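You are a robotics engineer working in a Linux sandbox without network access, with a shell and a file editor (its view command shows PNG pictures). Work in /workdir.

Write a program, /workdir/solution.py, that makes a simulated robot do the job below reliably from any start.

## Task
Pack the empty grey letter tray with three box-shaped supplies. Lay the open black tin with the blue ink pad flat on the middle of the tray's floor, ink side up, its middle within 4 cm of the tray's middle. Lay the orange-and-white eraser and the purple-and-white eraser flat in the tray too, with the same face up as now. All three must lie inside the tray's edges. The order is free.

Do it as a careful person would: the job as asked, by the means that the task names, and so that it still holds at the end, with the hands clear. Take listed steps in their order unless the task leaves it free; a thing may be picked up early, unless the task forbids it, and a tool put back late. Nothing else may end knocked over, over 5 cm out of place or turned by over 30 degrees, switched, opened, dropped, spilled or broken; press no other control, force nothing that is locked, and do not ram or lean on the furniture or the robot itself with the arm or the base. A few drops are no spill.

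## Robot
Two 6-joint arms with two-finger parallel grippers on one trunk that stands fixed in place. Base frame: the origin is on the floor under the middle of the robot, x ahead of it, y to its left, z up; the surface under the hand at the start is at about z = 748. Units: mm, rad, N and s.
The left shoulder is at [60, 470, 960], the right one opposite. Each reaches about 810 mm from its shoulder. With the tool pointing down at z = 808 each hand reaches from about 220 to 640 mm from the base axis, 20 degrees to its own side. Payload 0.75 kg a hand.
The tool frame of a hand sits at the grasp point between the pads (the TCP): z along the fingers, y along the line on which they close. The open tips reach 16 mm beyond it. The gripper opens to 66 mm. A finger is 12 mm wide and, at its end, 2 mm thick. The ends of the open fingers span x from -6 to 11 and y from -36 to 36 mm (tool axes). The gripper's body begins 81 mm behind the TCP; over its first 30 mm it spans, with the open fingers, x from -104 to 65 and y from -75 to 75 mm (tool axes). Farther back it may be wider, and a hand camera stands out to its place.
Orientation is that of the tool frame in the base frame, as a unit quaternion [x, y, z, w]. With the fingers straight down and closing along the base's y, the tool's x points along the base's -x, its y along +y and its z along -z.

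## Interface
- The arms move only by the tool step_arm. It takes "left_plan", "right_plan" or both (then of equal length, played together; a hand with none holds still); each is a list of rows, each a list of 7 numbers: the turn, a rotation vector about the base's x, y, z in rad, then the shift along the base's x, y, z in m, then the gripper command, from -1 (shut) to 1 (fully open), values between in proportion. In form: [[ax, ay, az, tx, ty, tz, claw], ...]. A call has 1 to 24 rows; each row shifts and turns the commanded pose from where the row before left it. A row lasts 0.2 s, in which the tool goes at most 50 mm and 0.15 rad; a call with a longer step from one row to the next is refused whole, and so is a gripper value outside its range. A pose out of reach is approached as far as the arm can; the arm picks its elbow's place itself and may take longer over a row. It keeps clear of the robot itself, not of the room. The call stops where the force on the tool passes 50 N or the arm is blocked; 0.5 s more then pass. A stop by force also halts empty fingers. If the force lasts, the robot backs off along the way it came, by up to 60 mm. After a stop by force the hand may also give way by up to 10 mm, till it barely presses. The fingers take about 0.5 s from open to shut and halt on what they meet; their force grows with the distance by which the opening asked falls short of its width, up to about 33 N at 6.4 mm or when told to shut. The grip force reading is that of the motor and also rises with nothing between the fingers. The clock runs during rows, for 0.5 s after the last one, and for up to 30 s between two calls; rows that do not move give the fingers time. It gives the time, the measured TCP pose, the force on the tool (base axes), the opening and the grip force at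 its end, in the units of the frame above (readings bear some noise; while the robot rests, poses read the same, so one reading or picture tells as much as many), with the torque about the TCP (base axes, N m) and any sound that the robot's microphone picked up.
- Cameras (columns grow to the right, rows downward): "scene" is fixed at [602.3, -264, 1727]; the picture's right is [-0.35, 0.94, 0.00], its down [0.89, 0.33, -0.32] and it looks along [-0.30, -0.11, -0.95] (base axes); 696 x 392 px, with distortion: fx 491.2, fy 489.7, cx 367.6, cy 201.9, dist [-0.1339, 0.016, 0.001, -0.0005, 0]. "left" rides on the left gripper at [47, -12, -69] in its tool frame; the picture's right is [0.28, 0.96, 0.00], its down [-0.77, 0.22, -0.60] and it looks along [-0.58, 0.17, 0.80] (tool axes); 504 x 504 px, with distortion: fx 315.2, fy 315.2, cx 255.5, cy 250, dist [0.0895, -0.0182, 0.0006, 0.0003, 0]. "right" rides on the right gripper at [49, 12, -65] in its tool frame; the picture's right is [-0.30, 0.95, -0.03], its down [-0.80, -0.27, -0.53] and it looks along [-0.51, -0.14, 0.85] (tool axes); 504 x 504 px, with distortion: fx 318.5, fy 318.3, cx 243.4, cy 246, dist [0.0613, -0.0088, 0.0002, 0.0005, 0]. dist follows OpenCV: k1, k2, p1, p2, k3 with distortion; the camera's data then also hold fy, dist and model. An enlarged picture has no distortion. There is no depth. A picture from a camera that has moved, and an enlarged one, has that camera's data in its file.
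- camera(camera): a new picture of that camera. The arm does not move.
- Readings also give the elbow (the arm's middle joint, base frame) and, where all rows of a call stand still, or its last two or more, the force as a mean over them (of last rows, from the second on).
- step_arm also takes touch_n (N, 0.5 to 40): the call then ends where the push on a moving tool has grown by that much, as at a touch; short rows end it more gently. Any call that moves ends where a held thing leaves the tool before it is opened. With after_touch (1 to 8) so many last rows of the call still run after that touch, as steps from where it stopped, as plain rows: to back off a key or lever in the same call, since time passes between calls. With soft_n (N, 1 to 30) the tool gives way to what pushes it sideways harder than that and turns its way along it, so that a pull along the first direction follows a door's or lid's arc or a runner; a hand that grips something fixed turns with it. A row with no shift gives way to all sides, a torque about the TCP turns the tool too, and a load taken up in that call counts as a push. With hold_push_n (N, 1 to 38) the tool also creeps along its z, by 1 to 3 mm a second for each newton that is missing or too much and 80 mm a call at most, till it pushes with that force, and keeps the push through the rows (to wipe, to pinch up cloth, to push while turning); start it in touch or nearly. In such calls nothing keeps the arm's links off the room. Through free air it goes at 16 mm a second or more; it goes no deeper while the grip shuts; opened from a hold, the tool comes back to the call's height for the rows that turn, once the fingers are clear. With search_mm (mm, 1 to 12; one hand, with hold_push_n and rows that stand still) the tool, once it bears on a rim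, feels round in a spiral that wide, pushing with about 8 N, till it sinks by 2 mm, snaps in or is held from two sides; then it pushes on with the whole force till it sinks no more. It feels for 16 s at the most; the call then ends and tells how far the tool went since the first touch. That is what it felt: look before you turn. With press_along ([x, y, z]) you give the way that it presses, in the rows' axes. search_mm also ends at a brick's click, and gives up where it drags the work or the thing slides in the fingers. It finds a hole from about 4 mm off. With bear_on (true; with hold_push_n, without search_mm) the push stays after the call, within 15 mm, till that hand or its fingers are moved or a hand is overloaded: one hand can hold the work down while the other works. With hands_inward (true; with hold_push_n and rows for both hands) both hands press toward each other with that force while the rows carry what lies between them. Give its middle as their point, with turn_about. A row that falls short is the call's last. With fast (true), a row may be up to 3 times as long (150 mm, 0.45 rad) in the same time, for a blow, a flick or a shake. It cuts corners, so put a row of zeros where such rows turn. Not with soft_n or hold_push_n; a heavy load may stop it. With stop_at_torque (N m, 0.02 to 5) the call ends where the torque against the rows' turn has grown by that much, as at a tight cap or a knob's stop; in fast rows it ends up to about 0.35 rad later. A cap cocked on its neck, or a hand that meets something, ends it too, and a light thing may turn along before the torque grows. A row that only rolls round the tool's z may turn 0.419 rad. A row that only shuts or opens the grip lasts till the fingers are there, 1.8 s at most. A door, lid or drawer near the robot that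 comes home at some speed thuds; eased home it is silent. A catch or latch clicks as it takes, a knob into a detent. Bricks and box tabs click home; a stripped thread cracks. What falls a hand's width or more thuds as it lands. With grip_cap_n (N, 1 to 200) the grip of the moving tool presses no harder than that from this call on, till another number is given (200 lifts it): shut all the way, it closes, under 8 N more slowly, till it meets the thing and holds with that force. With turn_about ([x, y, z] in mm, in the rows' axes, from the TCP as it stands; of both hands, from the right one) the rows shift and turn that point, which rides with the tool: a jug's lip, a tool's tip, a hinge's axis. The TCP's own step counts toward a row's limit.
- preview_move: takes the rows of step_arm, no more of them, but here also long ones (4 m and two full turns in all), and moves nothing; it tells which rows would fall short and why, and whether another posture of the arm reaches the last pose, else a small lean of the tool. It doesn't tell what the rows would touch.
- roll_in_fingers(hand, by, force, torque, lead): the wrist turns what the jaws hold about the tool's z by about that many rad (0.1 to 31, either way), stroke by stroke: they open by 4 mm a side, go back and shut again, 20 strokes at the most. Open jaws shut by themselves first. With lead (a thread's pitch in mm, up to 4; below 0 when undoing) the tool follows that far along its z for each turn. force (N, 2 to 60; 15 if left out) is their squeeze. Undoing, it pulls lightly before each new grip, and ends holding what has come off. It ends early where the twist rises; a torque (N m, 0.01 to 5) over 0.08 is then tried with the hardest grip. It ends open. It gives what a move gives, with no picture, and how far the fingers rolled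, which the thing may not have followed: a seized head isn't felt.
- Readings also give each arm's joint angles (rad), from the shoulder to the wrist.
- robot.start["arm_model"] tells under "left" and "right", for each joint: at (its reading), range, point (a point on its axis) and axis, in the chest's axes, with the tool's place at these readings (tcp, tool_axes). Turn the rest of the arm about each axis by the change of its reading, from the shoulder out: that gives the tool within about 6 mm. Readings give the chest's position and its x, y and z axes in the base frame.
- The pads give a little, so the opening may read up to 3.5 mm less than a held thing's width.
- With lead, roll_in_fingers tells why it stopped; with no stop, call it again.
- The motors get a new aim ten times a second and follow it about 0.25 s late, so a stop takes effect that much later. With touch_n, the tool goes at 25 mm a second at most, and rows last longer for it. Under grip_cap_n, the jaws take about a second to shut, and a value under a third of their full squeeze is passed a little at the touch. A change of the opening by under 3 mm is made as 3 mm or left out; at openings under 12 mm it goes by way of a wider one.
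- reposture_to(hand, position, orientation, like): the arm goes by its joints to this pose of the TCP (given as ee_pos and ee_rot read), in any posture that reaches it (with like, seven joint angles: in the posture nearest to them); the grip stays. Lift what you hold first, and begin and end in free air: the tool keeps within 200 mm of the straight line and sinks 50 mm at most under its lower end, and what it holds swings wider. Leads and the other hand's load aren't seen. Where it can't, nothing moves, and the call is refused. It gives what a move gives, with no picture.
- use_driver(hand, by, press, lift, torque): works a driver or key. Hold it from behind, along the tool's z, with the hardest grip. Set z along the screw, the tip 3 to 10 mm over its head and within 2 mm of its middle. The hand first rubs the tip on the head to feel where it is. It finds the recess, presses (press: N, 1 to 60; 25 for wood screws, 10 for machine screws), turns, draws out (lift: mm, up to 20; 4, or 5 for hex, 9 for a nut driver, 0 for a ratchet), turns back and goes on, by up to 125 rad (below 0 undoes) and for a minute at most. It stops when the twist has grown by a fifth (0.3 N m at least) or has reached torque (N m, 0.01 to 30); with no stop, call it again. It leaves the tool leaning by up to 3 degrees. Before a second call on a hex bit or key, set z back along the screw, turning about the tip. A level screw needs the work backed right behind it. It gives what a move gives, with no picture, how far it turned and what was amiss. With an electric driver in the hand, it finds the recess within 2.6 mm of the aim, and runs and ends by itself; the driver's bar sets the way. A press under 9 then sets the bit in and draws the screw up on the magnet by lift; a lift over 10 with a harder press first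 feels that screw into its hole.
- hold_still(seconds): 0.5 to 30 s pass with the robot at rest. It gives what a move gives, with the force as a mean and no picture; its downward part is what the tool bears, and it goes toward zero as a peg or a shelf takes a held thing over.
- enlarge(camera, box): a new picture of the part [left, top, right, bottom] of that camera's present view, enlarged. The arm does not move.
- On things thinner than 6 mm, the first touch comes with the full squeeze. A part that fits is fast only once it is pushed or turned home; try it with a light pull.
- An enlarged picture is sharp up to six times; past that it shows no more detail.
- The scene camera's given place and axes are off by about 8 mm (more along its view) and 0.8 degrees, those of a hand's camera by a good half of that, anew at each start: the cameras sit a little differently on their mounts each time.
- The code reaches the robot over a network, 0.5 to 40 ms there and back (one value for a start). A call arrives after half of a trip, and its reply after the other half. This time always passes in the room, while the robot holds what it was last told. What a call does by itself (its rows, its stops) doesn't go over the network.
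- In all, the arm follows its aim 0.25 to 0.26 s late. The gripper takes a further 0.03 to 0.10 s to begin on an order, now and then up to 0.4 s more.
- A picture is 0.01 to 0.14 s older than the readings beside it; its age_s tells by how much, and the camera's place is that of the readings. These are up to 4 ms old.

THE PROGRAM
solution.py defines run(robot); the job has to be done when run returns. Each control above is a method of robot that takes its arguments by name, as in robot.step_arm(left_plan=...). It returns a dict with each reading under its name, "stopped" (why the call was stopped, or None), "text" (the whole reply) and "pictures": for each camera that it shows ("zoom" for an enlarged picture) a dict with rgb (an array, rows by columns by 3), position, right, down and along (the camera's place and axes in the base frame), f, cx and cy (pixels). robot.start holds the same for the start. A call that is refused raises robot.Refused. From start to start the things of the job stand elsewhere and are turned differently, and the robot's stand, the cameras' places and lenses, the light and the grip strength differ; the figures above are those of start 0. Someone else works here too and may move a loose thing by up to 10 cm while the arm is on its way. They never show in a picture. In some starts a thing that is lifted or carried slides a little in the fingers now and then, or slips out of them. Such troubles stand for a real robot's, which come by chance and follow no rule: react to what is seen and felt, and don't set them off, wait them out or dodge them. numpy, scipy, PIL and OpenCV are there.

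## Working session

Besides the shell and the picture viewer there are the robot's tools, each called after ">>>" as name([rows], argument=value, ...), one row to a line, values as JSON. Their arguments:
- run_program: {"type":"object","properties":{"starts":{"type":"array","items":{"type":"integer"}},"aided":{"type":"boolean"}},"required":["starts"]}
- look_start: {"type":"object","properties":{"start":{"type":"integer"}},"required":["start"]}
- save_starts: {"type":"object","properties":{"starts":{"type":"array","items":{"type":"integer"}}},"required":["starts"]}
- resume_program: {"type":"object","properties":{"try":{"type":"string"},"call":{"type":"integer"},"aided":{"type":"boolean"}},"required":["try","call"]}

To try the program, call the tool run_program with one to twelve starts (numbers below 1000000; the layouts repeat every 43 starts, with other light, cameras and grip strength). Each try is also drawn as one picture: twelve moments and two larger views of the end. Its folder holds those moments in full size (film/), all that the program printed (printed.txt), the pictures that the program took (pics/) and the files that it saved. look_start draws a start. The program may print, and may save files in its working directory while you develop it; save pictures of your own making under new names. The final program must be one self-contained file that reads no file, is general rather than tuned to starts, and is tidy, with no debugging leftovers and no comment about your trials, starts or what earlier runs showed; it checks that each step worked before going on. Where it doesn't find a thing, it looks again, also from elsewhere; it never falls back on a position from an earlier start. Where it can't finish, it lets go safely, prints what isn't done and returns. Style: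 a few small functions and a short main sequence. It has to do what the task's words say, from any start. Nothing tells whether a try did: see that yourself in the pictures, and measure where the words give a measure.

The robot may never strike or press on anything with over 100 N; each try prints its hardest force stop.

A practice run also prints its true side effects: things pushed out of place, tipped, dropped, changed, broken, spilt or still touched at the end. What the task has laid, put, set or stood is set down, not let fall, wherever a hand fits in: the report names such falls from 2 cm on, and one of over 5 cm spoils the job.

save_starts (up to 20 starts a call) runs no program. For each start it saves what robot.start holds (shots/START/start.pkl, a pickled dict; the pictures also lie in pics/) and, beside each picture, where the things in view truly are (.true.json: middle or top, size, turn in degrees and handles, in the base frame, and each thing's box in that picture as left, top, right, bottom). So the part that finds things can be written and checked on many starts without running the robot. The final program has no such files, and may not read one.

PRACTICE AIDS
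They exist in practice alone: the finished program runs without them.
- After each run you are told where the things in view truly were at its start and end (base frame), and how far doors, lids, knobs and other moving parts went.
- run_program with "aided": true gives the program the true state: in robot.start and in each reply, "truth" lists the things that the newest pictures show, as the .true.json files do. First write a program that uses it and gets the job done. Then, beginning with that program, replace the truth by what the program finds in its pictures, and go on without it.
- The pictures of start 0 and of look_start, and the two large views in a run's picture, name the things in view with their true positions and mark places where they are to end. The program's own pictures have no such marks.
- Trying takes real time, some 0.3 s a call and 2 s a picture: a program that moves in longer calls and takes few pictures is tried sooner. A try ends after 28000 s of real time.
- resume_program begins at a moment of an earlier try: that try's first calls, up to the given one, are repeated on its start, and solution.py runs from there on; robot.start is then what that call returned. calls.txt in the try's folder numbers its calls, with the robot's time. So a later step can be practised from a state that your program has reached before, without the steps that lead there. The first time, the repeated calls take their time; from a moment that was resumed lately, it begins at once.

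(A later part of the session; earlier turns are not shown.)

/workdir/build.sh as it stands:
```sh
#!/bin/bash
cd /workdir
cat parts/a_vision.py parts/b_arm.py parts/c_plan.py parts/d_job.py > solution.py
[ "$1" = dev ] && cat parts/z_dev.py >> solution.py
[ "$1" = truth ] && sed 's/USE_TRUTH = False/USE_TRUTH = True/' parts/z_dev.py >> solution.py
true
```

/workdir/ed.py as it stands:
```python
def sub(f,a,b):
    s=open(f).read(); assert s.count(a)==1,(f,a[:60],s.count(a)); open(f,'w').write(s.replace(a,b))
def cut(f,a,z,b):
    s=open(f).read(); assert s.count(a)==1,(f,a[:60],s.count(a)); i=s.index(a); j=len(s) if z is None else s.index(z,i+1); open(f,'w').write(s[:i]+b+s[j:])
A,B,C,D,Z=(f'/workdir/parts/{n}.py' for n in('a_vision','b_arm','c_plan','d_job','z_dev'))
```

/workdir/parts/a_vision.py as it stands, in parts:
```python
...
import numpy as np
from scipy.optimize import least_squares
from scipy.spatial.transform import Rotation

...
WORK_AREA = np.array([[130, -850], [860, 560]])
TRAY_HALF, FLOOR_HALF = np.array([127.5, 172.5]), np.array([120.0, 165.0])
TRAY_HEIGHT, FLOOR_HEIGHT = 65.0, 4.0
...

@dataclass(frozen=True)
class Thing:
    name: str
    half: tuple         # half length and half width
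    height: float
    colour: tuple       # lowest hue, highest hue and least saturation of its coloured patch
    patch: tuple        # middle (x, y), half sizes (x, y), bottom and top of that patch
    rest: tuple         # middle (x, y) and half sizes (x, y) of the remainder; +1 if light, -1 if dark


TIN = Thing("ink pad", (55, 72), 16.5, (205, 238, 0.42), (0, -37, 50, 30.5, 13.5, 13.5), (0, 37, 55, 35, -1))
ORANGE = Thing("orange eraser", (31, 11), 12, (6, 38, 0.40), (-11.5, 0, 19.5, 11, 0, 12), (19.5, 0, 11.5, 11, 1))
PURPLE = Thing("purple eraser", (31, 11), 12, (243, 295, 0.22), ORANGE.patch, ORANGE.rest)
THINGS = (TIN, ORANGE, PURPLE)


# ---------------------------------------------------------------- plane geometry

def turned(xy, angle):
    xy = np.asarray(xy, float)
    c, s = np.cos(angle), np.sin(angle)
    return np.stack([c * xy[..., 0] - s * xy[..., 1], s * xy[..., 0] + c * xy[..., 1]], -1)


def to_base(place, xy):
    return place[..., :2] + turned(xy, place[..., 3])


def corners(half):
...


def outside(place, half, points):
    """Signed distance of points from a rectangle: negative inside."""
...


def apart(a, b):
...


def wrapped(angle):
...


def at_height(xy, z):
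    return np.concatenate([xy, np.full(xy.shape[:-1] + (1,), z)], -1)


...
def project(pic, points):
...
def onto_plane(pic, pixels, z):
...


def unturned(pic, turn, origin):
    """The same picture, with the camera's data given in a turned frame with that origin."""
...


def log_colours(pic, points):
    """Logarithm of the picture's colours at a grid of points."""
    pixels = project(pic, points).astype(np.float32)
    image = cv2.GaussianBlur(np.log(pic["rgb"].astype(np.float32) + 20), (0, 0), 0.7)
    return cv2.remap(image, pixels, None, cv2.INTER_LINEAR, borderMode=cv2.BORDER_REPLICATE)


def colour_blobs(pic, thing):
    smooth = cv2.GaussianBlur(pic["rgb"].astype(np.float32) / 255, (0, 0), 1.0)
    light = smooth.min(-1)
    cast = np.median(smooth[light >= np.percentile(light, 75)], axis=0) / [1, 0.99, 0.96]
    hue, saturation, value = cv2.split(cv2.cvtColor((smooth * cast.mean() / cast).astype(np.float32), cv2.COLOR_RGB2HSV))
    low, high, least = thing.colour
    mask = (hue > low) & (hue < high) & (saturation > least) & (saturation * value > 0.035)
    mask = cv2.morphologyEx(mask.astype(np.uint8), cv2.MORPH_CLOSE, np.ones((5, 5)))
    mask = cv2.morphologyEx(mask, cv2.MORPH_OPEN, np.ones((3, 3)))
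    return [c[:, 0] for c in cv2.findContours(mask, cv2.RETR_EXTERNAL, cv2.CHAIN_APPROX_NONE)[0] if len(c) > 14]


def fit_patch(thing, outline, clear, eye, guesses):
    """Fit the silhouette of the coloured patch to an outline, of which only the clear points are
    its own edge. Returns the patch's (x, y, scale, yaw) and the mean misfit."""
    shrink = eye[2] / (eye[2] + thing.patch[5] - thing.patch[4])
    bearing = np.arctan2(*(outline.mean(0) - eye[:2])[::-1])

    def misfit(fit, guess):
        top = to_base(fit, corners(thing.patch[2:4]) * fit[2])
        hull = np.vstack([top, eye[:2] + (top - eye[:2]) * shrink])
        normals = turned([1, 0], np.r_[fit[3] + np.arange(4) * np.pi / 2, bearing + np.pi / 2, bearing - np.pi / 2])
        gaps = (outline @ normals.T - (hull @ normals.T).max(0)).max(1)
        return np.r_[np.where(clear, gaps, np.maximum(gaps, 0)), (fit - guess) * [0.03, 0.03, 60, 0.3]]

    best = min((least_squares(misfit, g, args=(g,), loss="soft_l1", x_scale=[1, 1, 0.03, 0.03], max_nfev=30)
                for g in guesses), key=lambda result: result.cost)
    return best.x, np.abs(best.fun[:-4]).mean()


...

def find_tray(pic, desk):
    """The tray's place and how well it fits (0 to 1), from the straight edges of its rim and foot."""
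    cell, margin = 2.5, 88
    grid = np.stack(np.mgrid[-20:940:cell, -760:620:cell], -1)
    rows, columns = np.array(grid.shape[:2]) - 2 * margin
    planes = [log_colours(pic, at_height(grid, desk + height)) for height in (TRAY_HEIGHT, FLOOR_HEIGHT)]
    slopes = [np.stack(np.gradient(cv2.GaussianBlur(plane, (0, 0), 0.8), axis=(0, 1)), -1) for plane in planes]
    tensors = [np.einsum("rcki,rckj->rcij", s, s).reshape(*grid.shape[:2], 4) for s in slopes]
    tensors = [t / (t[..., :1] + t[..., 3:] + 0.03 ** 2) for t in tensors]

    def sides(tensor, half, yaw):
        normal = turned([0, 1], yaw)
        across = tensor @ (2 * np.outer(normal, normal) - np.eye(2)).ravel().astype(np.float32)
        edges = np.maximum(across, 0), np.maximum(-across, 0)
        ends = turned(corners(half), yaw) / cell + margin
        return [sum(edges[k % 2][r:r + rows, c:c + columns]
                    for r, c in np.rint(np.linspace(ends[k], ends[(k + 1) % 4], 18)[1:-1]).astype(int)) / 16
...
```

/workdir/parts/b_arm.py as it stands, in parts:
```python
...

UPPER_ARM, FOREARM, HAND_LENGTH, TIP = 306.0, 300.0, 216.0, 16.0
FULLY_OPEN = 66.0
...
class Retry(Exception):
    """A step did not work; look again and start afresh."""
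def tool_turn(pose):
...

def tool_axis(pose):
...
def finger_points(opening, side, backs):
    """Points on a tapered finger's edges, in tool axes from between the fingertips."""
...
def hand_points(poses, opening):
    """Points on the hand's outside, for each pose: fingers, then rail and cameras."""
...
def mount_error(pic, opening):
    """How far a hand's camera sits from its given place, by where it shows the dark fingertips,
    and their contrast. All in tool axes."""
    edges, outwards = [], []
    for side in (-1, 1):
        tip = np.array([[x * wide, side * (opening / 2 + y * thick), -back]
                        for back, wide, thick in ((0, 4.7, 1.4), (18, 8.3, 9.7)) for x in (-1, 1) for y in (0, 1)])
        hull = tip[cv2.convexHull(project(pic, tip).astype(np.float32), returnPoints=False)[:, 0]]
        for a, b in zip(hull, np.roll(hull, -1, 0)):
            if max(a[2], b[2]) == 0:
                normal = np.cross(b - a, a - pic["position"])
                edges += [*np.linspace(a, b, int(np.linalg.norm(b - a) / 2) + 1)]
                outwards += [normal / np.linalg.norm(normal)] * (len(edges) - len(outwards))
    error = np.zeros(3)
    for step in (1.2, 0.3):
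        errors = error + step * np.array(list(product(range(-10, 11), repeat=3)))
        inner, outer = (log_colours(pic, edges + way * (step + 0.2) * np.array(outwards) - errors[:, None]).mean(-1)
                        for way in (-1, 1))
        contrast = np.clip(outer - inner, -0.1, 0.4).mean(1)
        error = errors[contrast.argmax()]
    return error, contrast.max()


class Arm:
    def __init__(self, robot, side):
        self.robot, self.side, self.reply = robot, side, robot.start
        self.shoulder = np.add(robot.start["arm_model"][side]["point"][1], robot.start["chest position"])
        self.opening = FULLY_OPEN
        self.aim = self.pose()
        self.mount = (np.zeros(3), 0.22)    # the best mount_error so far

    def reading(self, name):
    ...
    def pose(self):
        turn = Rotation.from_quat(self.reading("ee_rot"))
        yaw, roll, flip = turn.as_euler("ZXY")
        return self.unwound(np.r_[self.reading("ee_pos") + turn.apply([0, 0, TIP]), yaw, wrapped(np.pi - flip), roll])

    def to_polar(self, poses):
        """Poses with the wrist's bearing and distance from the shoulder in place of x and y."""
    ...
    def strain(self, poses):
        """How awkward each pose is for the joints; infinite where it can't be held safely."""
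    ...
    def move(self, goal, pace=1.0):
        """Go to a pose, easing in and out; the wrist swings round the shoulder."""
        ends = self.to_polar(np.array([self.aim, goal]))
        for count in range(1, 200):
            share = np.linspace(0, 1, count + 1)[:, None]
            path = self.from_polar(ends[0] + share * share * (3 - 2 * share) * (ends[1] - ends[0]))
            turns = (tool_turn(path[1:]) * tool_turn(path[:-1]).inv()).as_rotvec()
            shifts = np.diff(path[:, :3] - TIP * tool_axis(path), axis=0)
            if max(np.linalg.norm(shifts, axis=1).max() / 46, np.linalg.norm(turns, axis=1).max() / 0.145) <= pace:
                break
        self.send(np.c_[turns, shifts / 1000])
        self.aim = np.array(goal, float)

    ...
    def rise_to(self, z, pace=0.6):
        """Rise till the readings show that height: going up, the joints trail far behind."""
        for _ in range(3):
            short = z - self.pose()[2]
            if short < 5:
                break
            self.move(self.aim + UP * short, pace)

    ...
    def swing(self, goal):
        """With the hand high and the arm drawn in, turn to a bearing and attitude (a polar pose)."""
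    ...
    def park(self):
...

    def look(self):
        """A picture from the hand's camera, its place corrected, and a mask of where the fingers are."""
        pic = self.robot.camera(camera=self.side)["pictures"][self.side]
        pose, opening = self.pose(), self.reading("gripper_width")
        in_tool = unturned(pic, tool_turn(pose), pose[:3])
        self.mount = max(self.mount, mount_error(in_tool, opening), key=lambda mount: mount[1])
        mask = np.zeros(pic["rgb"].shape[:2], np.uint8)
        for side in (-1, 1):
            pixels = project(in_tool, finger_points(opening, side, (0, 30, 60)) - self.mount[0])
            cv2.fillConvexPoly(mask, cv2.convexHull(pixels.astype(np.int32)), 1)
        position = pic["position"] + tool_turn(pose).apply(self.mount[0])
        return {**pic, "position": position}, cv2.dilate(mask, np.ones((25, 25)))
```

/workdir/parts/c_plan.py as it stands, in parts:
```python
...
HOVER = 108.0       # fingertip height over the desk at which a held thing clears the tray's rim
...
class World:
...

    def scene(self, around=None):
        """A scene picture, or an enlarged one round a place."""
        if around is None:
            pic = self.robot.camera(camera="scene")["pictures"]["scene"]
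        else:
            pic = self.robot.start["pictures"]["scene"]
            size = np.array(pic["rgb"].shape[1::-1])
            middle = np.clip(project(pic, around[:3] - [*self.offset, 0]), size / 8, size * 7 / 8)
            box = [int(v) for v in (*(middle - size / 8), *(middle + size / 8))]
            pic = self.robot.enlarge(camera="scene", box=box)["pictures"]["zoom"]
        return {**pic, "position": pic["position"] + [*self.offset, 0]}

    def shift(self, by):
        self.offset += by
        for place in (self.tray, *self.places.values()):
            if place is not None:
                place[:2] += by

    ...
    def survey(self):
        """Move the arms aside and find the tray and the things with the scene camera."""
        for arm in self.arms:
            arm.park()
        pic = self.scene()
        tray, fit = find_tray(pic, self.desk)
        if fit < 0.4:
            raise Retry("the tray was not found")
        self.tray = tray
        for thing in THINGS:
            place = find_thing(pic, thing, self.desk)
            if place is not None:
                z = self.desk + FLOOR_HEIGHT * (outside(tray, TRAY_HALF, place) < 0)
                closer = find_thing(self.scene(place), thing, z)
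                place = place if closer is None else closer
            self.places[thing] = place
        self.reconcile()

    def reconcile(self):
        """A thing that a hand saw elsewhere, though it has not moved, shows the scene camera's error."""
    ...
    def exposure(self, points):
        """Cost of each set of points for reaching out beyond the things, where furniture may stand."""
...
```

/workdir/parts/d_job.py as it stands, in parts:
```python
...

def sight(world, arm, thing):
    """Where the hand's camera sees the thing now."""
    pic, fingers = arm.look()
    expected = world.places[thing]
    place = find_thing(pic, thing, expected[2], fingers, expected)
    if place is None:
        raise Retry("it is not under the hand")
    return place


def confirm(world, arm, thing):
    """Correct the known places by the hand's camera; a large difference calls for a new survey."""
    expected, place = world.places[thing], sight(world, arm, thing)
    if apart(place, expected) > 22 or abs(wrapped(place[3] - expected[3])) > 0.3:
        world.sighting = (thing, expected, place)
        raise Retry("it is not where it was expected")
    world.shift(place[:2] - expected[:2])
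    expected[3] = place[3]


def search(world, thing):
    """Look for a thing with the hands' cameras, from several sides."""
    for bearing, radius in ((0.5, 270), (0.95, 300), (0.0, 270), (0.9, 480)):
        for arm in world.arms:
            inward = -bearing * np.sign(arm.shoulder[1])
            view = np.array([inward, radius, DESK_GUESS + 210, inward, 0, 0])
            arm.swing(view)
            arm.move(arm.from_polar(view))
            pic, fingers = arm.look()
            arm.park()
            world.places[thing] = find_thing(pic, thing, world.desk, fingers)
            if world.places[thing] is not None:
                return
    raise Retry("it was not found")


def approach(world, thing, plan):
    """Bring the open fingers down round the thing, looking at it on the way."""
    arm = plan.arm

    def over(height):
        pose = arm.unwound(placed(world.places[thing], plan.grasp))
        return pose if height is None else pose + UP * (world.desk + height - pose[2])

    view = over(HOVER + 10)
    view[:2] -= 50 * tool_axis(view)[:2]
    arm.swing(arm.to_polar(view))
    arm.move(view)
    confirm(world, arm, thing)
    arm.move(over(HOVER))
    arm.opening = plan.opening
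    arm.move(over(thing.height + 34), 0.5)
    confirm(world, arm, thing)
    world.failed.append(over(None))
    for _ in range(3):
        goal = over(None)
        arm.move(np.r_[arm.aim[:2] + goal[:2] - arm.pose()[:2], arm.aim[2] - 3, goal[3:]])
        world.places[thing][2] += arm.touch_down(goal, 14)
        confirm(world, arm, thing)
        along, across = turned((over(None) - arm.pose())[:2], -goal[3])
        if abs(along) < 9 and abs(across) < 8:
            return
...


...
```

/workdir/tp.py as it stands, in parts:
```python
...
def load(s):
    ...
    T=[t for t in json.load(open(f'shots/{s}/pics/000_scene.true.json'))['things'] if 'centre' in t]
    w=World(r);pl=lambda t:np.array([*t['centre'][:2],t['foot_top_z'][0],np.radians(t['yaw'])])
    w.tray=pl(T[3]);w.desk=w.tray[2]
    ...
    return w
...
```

View /tmp/b.png

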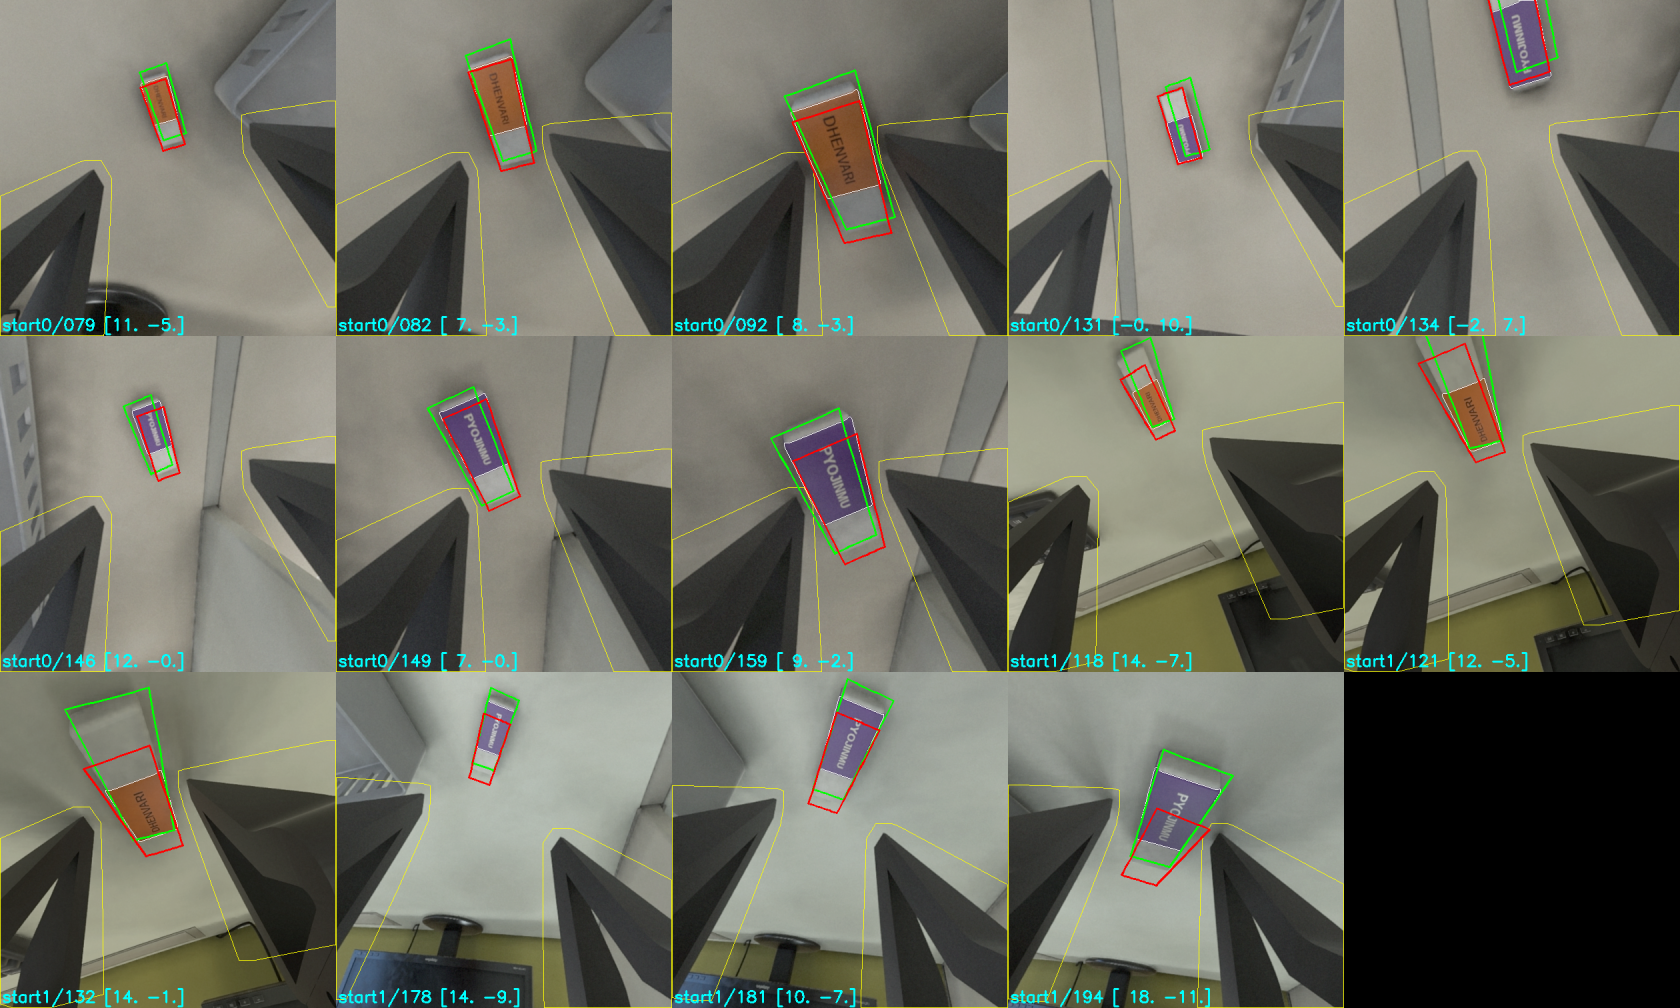

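```bash
cd /workdir && cp -r parts parts_v1 && python - <<'EOF'
from ed import *
sub(A,'from scipy.optimize import least_squares\n','')
cut(A,'@dataclass(frozen=True)','# ---------------------------------------------------------------- plane','''@dataclass(frozen=True)
class Thing:
    name: str
    half: tuple         # half sizes along its own x and y
    height: float
    colour: tuple       # lowest hue, highest hue and least saturation of its coloured patch
    patch: tuple        # middle (x, y) and area of that patch
    edges: tuple        # each an anticlockwise path, its foot and top, and the tint that lies inside it


def eraser(name, colour, tint):
    return Thing(name, (31, 11), 12, colour, (-10, 0, 880), (
        (((10, 11), (-30, 11)), 0, 12, tint), (((-30, 11), (-30, -11)), 12, 12, tint),
        (((-30, -11), (10, -11)), 0, 12, tint), (((10, -11), (10, 11)), 12, 12, tint),
        (((10, -11), (31, -11), (31, 11), (10, 11)), 12, 12, LIGHT)))


LIGHT, DARK, BLUE = (1.5, 1.5, 1.5), (-1.2, -1.2, -1.2), (-2.5, 0, 2.5)     # weights of log red, green and blue
TIN = Thing("ink pad", (55, 72), 16.5, (205, 238, 0.42), (0, -37, 6100), (
    (((50, -6.5), (-50, -6.5), (-50, -67.5), (50, -67.5), (50, -6.5)), 13.5, 13.5, BLUE),
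    (((55, 4), (55, 72), (-55, 72), (-55, 4)), 0, 8.5, DARK),
    (((-55, -2), (-55, -72), (55, -72), (55, -2)), 0, 16, DARK)))
THINGS = (TIN, eraser("orange eraser", (6, 38, 0.40), (3, -0.5, -2.5)),
          eraser("purple eraser", (243, 295, 0.22), (1, -4.5, 3.5)))


''')
sub(A,'''    return np.concatenate([xy, np.full(xy.shape[:-1] + (1,), z)], -1)''','''    return np.concatenate([xy, np.broadcast_to(z, xy.shape[:-1])[..., None]], -1)''')
cut(A,'def log_colours','def colour_blobs','''def log_image(pic):
    """The logarithm of the colours, whose differences don't depend on the light."""
    return cv2.GaussianBlur(np.log(pic["rgb"].astype(np.float32) + 20), (0, 0), 0.8)


def sample(image, pic, points):
    """An image's values at a grid of points; not a number where they are out of the picture."""
    pixels = project(pic, points).astype(np.float32)
    return cv2.remap(image, pixels, None, cv2.INTER_LINEAR, borderValue=(np.nan,) * 4)


''')
cut(A,'def fit_patch','def find_tray','''def edge_points(thing):
    """Rows of a point on the thing's edges (x, y), the way outward (x, y), the foot, the top and the tint."""
    rows = []
    for path, foot, top, tint in thing.edges:
        for a, b in zip(np.array(path), np.array(path[1:])):
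            length = np.linalg.norm(b - a)
            for point in np.linspace(a, b, int(7 * length / max(thing.half)) + 2)[1:-1]:
                rows.append([*point, *turned((b - a) / length, -np.pi / 2), foot, top, *tint])
    return np.array(rows)


def edge_contrast(image, pic, rows, places, width):
    """For each place and edge point, how well (up to 1) the tint differs across the edge."""
    places = places[:, None]
    xy, outward = to_base(places, rows[:, :2]), turned(rows[:, 2:4], places[..., 3])
    aside = ((pic["position"][:2] - xy) * outward).sum(-1)
    z = places[..., 2] + np.where(aside > 0, rows[:, 4], rows[:, 5])
    across = at_height(outward * (pic["position"][2] - z)[..., None], -aside)
    across *= width / np.linalg.norm(across, axis=-1, keepdims=True)
    inner, outer = (sample(image, pic, at_height(xy, z) + way * across) for way in (-1, 1))
    return np.tanh(((inner - outer) * rows[:, 6:]).sum(-1))


def match(pic, thing, guesses, doubt):
    """The place within doubt (x, y, z, yaw) of a guess where the thing's edges fit best, and how well (up to 1)."""
    image, rows = log_image(pic), edge_points(thing)
    image[pic.get("hidden", False)] = np.nan
    ranges = np.linalg.norm(at_height(to_base(guesses[0], rows[:, :2]), guesses[0][2]) - pic["position"], axis=1)
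    weights = ranges ** -2 / (ranges ** -2).sum()
    unit = np.array([1, 1, 1.5, 1 / max(thing.half)]) * (np.array(doubt) > 0)
    places, counts = np.array(guesses), np.rint(doubt / np.maximum(6 * unit, 1e-9))
    for step in (6, 3, 3, 1.5, 1.5, 0.7):
        moves = np.array(list(product(*(np.arange(-count, count + 1) for count in counts)))) * unit * step
        places = np.unique((places[:, None] + moves).reshape(-1, 4).round(3), axis=0)
        contrast = edge_contrast(image, pic, rows, places, max(0.8 * step, 2.0, 2.5 * ranges.mean() / pic["f"]))
        order = np.argsort(-np.nan_to_num(contrast) @ weights)
        places, counts = places[order[:20]], np.sign(unit)
    best = contrast[order[0]]
    return places[0], np.nan_to_num(best) @ weights / max(np.isfinite(best) @ weights, 0.3)


def find_thing(pic, thing, z):
    """The place of a thing that lies at height z, or None, and how well it fits."""
    found = [(None, 0.0)]
    for blob in sorted(colour_blobs(pic, thing), key=len)[::-1]:
        outline = cv2.convexHull(onto_plane(pic, blob, z + thing.height).astype(np.float32))
        middle = np.array(cv2.minAreaRect(outline)[0])
        if 0.25 < cv2.contourArea(outline) / thing.patch[2] < 2.8 and np.all((WORK_AREA[0] < middle) & (middle < WORK_AREA[1])):
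            guesses = [np.r_[middle - turned(thing.patch[:2], yaw), z, yaw] for yaw in np.radians(range(-180, 180, 10))]
            found.append(match(pic, thing, guesses, (12, 12, 0, 0.01)))
    return max(found, key=lambda entry: entry[1])


''')
sub(A,'planes = [log_colours(pic, at_height(grid, desk + height)) for','planes = [sample(log_image(pic), pic, at_height(grid, desk + height)) for')
sub(A,'tensors = [t / (t[..., :1] + t[..., 3:] + 0.03 ** 2) for t in tensors]','tensors = [np.nan_to_num(t / (t[..., :1] + t[..., 3:] + 0.03 ** 2)) for t in tensors]')
cut(B,'    error = np.zeros(3)\n','class Arm','''    image, error = log_image(pic), np.zeros(3)
    for step in (1.2, 0.3):
        errors = error + step * np.array(list(product(range(-10, 11), repeat=3)))
        inner, outer = (sample(image, pic, edges + way * (step + 0.2) * np.array(outwards) - errors[:, None])
                        for way in (-1, 1))
        contrast = np.clip(np.nan_to_num(outer - inner).mean(-1), -0.1, 0.4).mean(1)
        error = errors[contrast.argmax()]
    return error, contrast.max()


''')
sub(B,'UPPER_ARM, FOREARM, HAND_LENGTH, TIP = 306.0, 300.0, 216.0, 16.0','UPPER_ARM, FOREARM, HAND_LENGTH = 306.0, 300.0, 216.0\nTIP = np.array([4.0, 0, 16])        # the point between the fingertips, in the tool frame')
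sub(B,'turn.apply([0, 0, TIP])','turn.apply(TIP)')
sub(B,'path[:, :3] - TIP * tool_axis(path)','path[:, :3] - tool_turn(path).apply(TIP)')
cut(B,'    def look(self):',None,'''    def look(self):
        """A picture from the hand's camera, with its place corrected and the fingers marked as hiding it."""
        pic = self.robot.camera(camera=self.side)["pictures"][self.side]
        pose, opening = self.pose(), self.reading("gripper_width")
        in_tool = unturned(pic, tool_turn(pose), pose[:3])
        self.mount = max(self.mount, mount_error(in_tool, opening), key=lambda mount: mount[1])
        mask = np.zeros(pic["rgb"].shape[:2], np.uint8)
        for side in (-1, 1):
            pixels = project(in_tool, finger_points(opening, side, (0, 30, 60)) - self.mount[0])
            foot = [[pixels[-2:, 0].mean(), len(mask)], [(1 + side) * pic["cx"], len(mask)]]
            cv2.fillConvexPoly(mask, cv2.convexHull(np.vstack([pixels, foot]).astype(np.int32)), 1)
        return {**pic, "position": pic["position"] + tool_turn(pose).apply(self.mount[0]),
                "hidden": cv2.dilate(mask, np.ones((13, 13))) > 0}
''')
EOF
cat > tv.py <<'EOF'
import pickle,json,time,sys,os
exec(''.join(open(f'parts/{n}.py').read() for n in('a_vision','b_arm')))
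np.set_printoptions(suppress=True,precision=0)
for s in sorted(map(int,os.listdir('shots'))):
    pic=pickle.load(open(f'shots/{s}/start.pkl','rb'))['pictures']['scene']
    T=[t for t in json.load(open(f'shots/{s}/pics/000_scene.true.json'))['things'] if 'centre' in t]
    o=f'{s:2d}';t0=time.time()
    for th,t in zip(THINGS,T):
        p,f=find_thing(pic,th,749)
        o+=(' | None' if p is None else f" | {p[:2]-t['centre'][:2]} {np.degrees(wrapped(p[3]-np.radians(t['yaw']))):.0f}d {f:.2f}").ljust(28)
    print(o,f'{time.time()-t0:.1f}')
EOF
python tv.py
cat > tl.py <<'EOF'
import pickle,sys,glob,time
exec(''.join(open(f'parts/{n}.py').read() for n in('a_vision','b_arm')))
np.set_printoptions(suppress=True,precision=0,linewidth=200)
ims=[];rng=np.random.default_rng(0)
for f in sys.argv[1:]:
    d=pickle.load(open(f,'rb'))
    if isinstance(d,tuple):
        pic,name,z,hidden,exp,t=d;pic['hidden']=hidden>0;doubt=(42,42,9,.12)
        exp=np.array([*t['centre'][:2],t['foot_top_z'][0],np.radians(t['yaw'])])+rng.uniform(-1,1,4)*[30,30,8,.06]
    else: pic,name,exp,doubt,t=(d[k] for k in('pic','name','guess','doubt','truth'))
    th=[x for x in THINGS if x.name==name][0]
    t0=time.time();p,fit=match(pic,th,[exp],doubt);dt=time.time()-t0
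    im=(255*(pic['rgb']/255)**.7).astype(np.uint8)
    cv2.drawContours(im,cv2.findContours(pic['hidden'].astype(np.uint8),cv2.RETR_EXTERNAL,cv2.CHAIN_APPROX_NONE)[0],-1,(255,255,0))
    tp=np.array([*t['centre'][:2],t['foot_top_z'][0],np.radians(t['yaw'])]) if t else None
    for pl,c in((tp,(0,255,0)),(p,(255,0,0))):
        if pl is not None:
            C=to_base(pl,corners(th.half));E=np.vstack([np.linspace(C[k],C[(k+1)%4],12) for k in range(4)])
            cv2.polylines(im,[project(pic,at_height(E,pl[2]+12)).astype(np.int32)],True,c,2)
    e=f'{p[:3]-tp[:3]}' if t else ''
    cv2.putText(im,f[14:].replace('look_','')[:-4]+' '+e.replace('.','')+f' {fit:.2f}',(3,495),0,.9,(0,255,255),2)
    ims.append(cv2.resize(im,(300,300),interpolation=cv2.INTER_AREA))
print(dt)
n=5 if len(ims)>4 else len(ims)
ims+=[ims[0]*0]*(-len(ims)%n)
cv2.imwrite('/tmp/b.png',np.vstack([np.hstack(ims[i:i+n]) for i in range(0,len(ims),n)])[...,::-1])
EOF
python tl.py $(ls runs/014_start1/look*|head -3) $(ls runs/014_start9/look*|head -1) runs/014_start9/look_173.pkl $(ls runs/014_start13/look*|head -3) runs/014_start13/look_{249,252,262,273}.pkl runs/014_start1/look_{118,132,194}.pkl
```

```text
 0 | [-27. -15.] 1d 0.82       | [-24. -14.] 2d 0.94       | [-20.  -8.] -0d 0.95      0.1
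 1 | [ 6. 38.] 0d 0.97         | [ 8. 38.] 0d 0.84         | [ 2. 49.] -1d 0.86        0.1
 2 | [32. -5.] 1d 0.97         | [32. -3.] 0d 0.89         | [25. 11.] -47d 0.65       0.1
 3 | [-5. -7.] 1d 0.96         | None                      | [-3. -8.] -2d 0.79        0.1
 4 | [-3. -7.] 0d 0.71         | [-6. -2.] 0d 0.88         | [-4. -6.] 1d 0.86         0.1
 5 | [10.  8.] 1d 0.96         | [17.  8.] -2d 0.83        | [ 9. 12.] 2d 0.77         0.1
 6 | [ 1. -2.] -0d 0.97        | [-1. -5.] 2d 0.94         | [-2. -4.] -1d 0.86        0.1
 7 | [-4.  6.] 0d 0.98         | [-4.  4.] 1d 0.73         | [ 1. 17.] -12d 0.82       0.1
 8 | [-6. 10.] -91d 0.47       | [-17.  -7.] 2d 0.89       | [-11.  -9.] 3d 0.92       0.1
 9 | [  4. -24.] 1d 0.84       | [  3. -22.] 1d 0.94       | [  2. -23.] 2d 0.85       0.1
10 | [ -2. -25.] 4d 0.83       | [ -1. -17.] 6d 0.89       | [-4. -7.] -2d 0.94        0.1
11 | [-5. 15.] -0d 0.97        | [-3. 16.] 1d 0.85         | [-5. 21.] -3d 0.91        0.1
12 | [ 0. 15.] 0d 0.97         | [-1. 14.] 1d 0.96         | [-8. 12.] 1d 0.87         0.1
13 | [ -6. -22.] 0d 0.97       | [ -4. -20.] 5d 0.82       | [ -7. -18.] -3d 0.71      0.1
14 | [-3. -7.] 2d 0.95         | [-10.   3.] 1d 0.95       | [-4. -3.] 1d 0.86         0.1
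15 | [-22. -18.] 1d 0.98       | [-30. -21.] 1d 0.87       | [-26. -13.] 4d 0.69       0.1
16 | None                      | [  5. -16.] 1d 0.91       | [  3. -22.] 3d 0.83       0.1
17 | [14. -6.] 1d 0.98         | [ 3. -8.] 5d 0.91         | [11. -2.] 3d 0.86         0.1
18 | [4. 4.] -1d 0.96          | [3. 5.] -2d 0.96          | [10. -2.] -3d 0.95        0.1
19 | None                      | [10. -3.] -2d 0.87        | [19.  6.] -0d 0.91        0.1
0.05309748649597168
```

View /tmp/b.png

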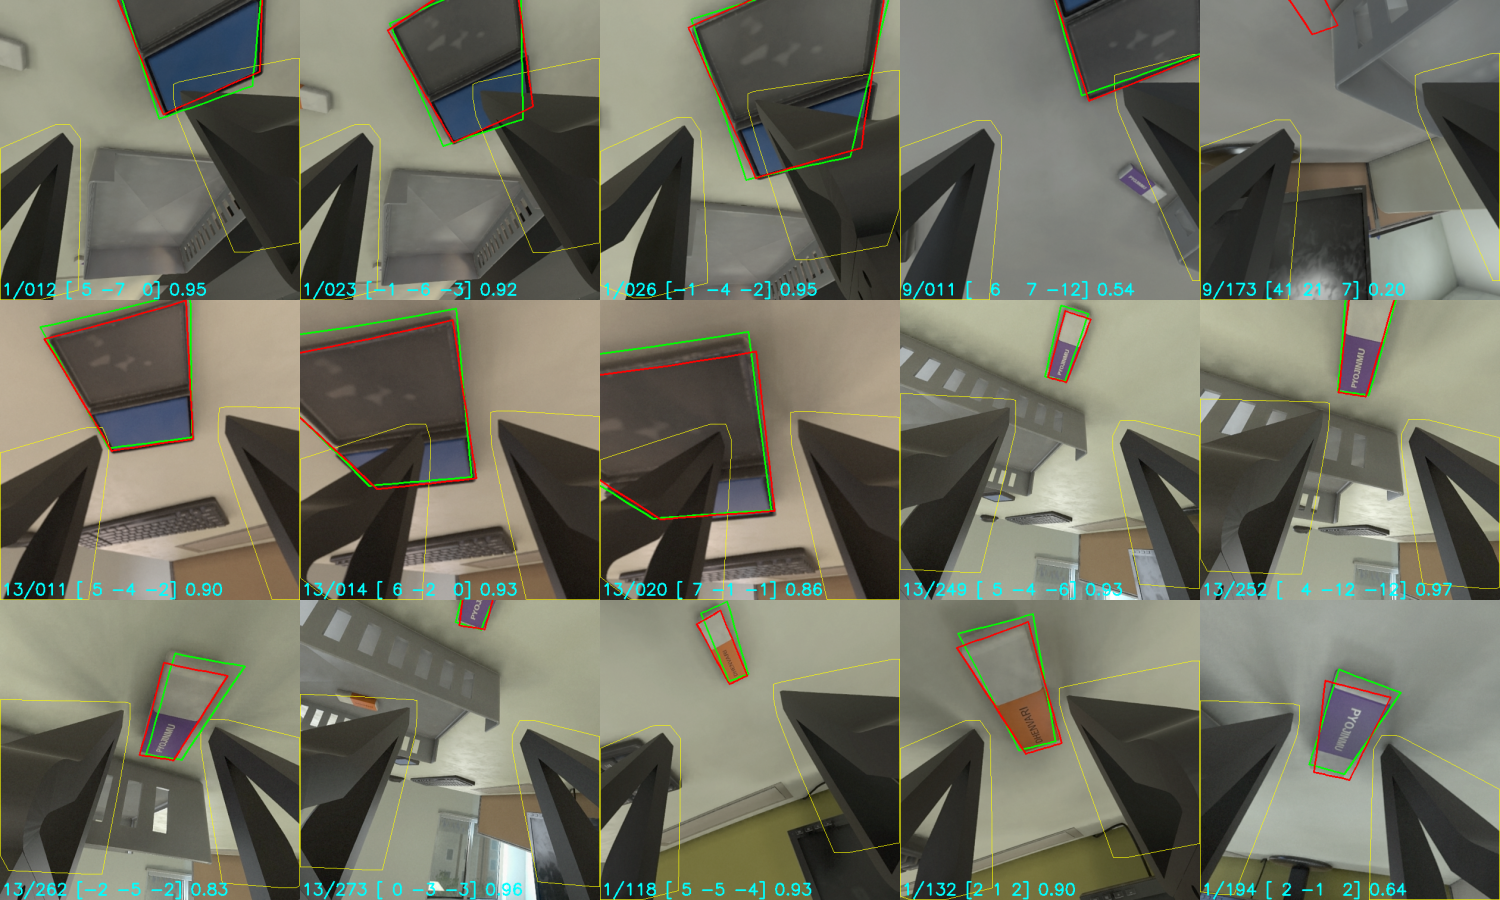

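```bash
cd /workdir && python - <<'EOF'
from ed import *
sub(A,'''        order = np.argsort(-np.nan_to_num(contrast) @ weights)
''','''        order = np.argsort(((places[:, 2] - guesses[0][2]) / 60) ** 2 - np.nan_to_num(contrast) @ weights)
''')
cut(C,'    def scene(self, around=None):','    def shift','''    def scene(self, around=None, radius=130):
        """A scene picture, or an enlarged one round a place."""
        if around is None:
            pic = self.robot.camera(camera="scene")["pictures"]["scene"]
        else:
            pic = self.robot.start["pictures"]["scene"]
            point, size = around[:3] - [*self.offset, 0], np.array(pic["rgb"].shape[1::-1])
            half = size * min(pic["f"] * radius / ((point - pic["position"]) @ pic["along"]) / size[1], 0.5)
            middle = np.clip(project(pic, point), half, size - half)
            box = [int(v) for v in (*(middle - half), *(middle + half))]
            pic = self.robot.enlarge(camera="scene", box=box)["pictures"]["zoom"]
        return {**pic, "position": pic["position"] + [*self.offset, 0]}

''')
cut(C,'''            place = find_thing(pic, thing, self.desk)''','''        self.reconcile()''','''            place, fit = find_thing(pic, thing, self.desk)
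            if place is not None:
                z = self.desk + FLOOR_HEIGHT * (outside(tray, TRAY_HALF, place) < 0)
                place, fit = find_thing(self.scene(place), thing, z)
            self.places[thing] = place if fit > 0.4 else None
''')
cut(D,'def sight(','    if apart(place, expected) > 22','''def confirm(world, arm, thing, doubt):
    """Correct the known places by the hand's camera; a large difference calls for a new survey."""
    expected = world.places[thing]
    place, fit = match(arm.look(), thing, [expected], (doubt, doubt, 9, 0.13))
    if fit < 0.5:
        raise Retry("it is not under the hand")
''')
cut(D,'            pic, fingers = arm.look()\n            arm.park()','    raise Retry("it was not found")','''            place, fit = find_thing(arm.look(), thing, world.desk)
            arm.park()
            if fit > 0.5:
                return place
''')
sub(D,'        search(world, thing)\n','        world.places[thing] = search(world, thing)\n')
cut(D,'    view = over(HOVER + 10)','    world.failed.append','''    views = np.array([over(HOVER + 10)] * 4)        # a leaning hand sees the thing from farther back
    views[:, :2] -= np.array([[140], [100], [60], [0]]) * tool_axis(views)[:, :2]
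    view = views[np.argmin(arm.strain(views) / 4 + world.exposure(hand_points(views, FULLY_OPEN)) + np.arange(4))]
    arm.swing(arm.to_polar(view))
    arm.move(view)
    world.failed.append(over(None))
    confirm(world, arm, thing, 66)
    arm.move(over(HOVER))
    arm.opening = plan.opening
    arm.move(over(thing.height + 30), 0.5)
    confirm(world, arm, thing, 30)
''')
sub(D,'''    world.failed.append(over(None))
    for _ in range(3):''','''    for _ in range(3):''')
sub(D,'''        confirm(world, arm, thing)
''','''        confirm(world, arm, thing, 24)
''')
EOF
cat > parts/z_dev.py <<'EOF'


# ================= development logging
import pickle, time, builtins
np.set_printoptions(suppress=True, precision=1, linewidth=200)
USE_TRUTH = False
SABOTAGE = None
_truth = {}
_W = {}
def _log(*a): builtins.print(f"[{_W['r'].n}]", *a, file=open('log.txt', 'a'))
def print(*a):
    _log(*a)
    if not a[0].startswith('packing'): builtins.print(f"[{_W['r'].n}]", a[0].replace('; the commanded pose is now the measured one', '').replace('looking again: ', ''))
def _note(r):
    T = [t for t in (r.get('truth') or []) if 'centre' in t]
    er = [t for t in T if t['name'] == 'eraser']
    for t in T:
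        if t['name'] in ('ink pad', 'out tray'): _truth[t['name']] = t
    if len(er) == 2: _truth['orange eraser'], _truth['purple eraser'] = er
    elif er and 'orange eraser' in _truth:
        _truth[min(('orange eraser', 'purple eraser'), key=lambda n: np.linalg.norm(np.subtract(_truth[n]['centre'], er[0]['centre'])) * (0.01 if n == _W.get('name') else 1))] = er[0]
def _t(name):
    t = _truth.get(name)
    return f"{t['centre']} y{t['yaw']} t{t['tilt']}" if t else ''
def _err(p, name):
    t = _truth.get(name)
    return '' if p is None or not t else f"err {p[:2]-t['centre'][:2]} {np.degrees(wrapped(p[3]-np.radians(t['yaw']))):.0f}deg dz {p[2]-t['foot_top_z'][0]:.0f} tilt {t['tilt']}"
class _Robot:
    def __init__(s, r): s.r = r; s.start = r.start; s.Refused = r.Refused; s.n = 0; _note(r.start)
    def __getattr__(s, k):
        def f(**a):
            r = getattr(s.r, k)(**a); s.n += 1
            if k in ('camera', 'enlarge'): _note(r)
            return r
        return f
_match = match
def match(pic, thing, guesses, doubt):
    p, fit = _match(pic, thing, guesses, doubt)
    if 'hidden' in pic and not pic.get('quiet'):
        _log(f"hand {thing.name} {p} fit {fit:.2f} {_err(p, thing.name)}")
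        pickle.dump(dict(pic=pic, name=thing.name, guess=guesses[0], doubt=doubt, truth=_truth.get(thing.name)), open(f"look_{_W['r'].n:03d}.pkl", 'wb'))
    return p, fit
_find = find_thing
def find_thing(pic, thing, z):
    p, fit = _find(pic, thing, z)
    if 'dist' not in pic or p is None: _log(f"scene {thing.name} {p} fit {fit:.2f} {_err(p, thing.name)}")
    return p, fit
_ftray = find_tray
def find_tray(pic, desk, *a):
    p, sc = _ftray(pic, desk, *a); t = _truth.get('out tray')
    _log(f"tray {p} {sc:.2f} {_err(p, 'out tray')}")
    if 'tz' not in _W:
        _W['tz'] = 1; w = _W['w']
        pickle.dump(dict(pic=pic, zoom=w.scene(p, 250), truth=dict(_truth)), open('tray.pkl', 'wb'))
    if USE_TRUTH and t:
        E = [q[:2] - _truth[th.name]['centre'][:2] for th in THINGS for q, f in [_find(pic, th, desk)] if f > .7 and th.name in _truth and _truth[th.name]['foot_top_z'][0] < 770]
        return np.array([*(t['centre'][:2] + (np.median(E, 0) if E else np.zeros(2))), desk, np.radians(t['yaw'])]), 1
    return p, sc
_wi = World.__init__
def _wi2(w, r): _wi(w, r); _W['w'] = w
World.__init__ = _wi2
_plan = make_plan
def make_plan(world, thing):
    t0 = time.time(); _W['name'] = thing.name; p = _plan(world, thing)
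    _log(f"PLAN {thing.name} {p.arm.side} at {p.grasp[:3]} ypr {np.degrees(p.grasp[3:])} open {p.opening} target {p.target[:2]} {np.degrees(p.target[3]):.0f} ({time.time()-t0:.1f}s)")
    return p
_send = Arm.send
def _s(a, rows):
    try: _send(a, rows)
    finally:
        p = a.pose()
        open('moves.txt', 'a').write(f"[{_W['r'].n}] t{a.reply['clock']} {a.side[0]} n{len(rows)} d{np.sum(rows,0)[3:]*1000} -> {p[:3]} {np.degrees(p[3:])} F{a.reading('ft_force')} w{a.reading('gripper_width')}/{a.opening} g{a.reading('grip_force')} {[l for l in a.reply['text'].splitlines() if not l.startswith(('left_','right_','chest','clock')) and 'joints allow' not in l] or ''}\n")
Arm.send = _s
_td = Arm.touch_down
def _t2(a, goal, *s):
    h = _td(a, goal, *s); _log(f"touch {h:.1f} at {a.pose()[:3]} off {(a.pose()-goal)[:2]} lag {a.pose()[2]-a.aim[2]:.1f} F {a.reading('ft_force')}"); return h
Arm.touch_down = _t2
_ch = check_held
def check_held(arm, thing):
    _log(f"held? w {arm.reading('gripper_width')} g {arm.reading('grip_force')} tip {arm.pose()[:3]}"); _ch(arm, thing)
_run = run
def run(robot):
    _W['r'] = _Robot(robot); _run(_W['r'])
    if _truth:
        _W['r'].camera(camera='scene')
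        pl = lambda t: np.array([*t['centre'][:2], t['foot_top_z'][0], np.radians(t['yaw'])])
        tray = pl(_truth['out tray'])
        builtins.print('END off', round(apart(pl(_truth['ink pad']), tray)), [(round(-outside(tray, FLOOR_HALF, to_base(pl(t), corners(th.half))).max()), t['tilt'], round(t['foot_top_z'][0] - tray[2])) for th in THINGS for t in [_truth[th.name]]], '(wall gap, tilt, height)')
EOF
./build.sh truth
```

```text
(no output)
```

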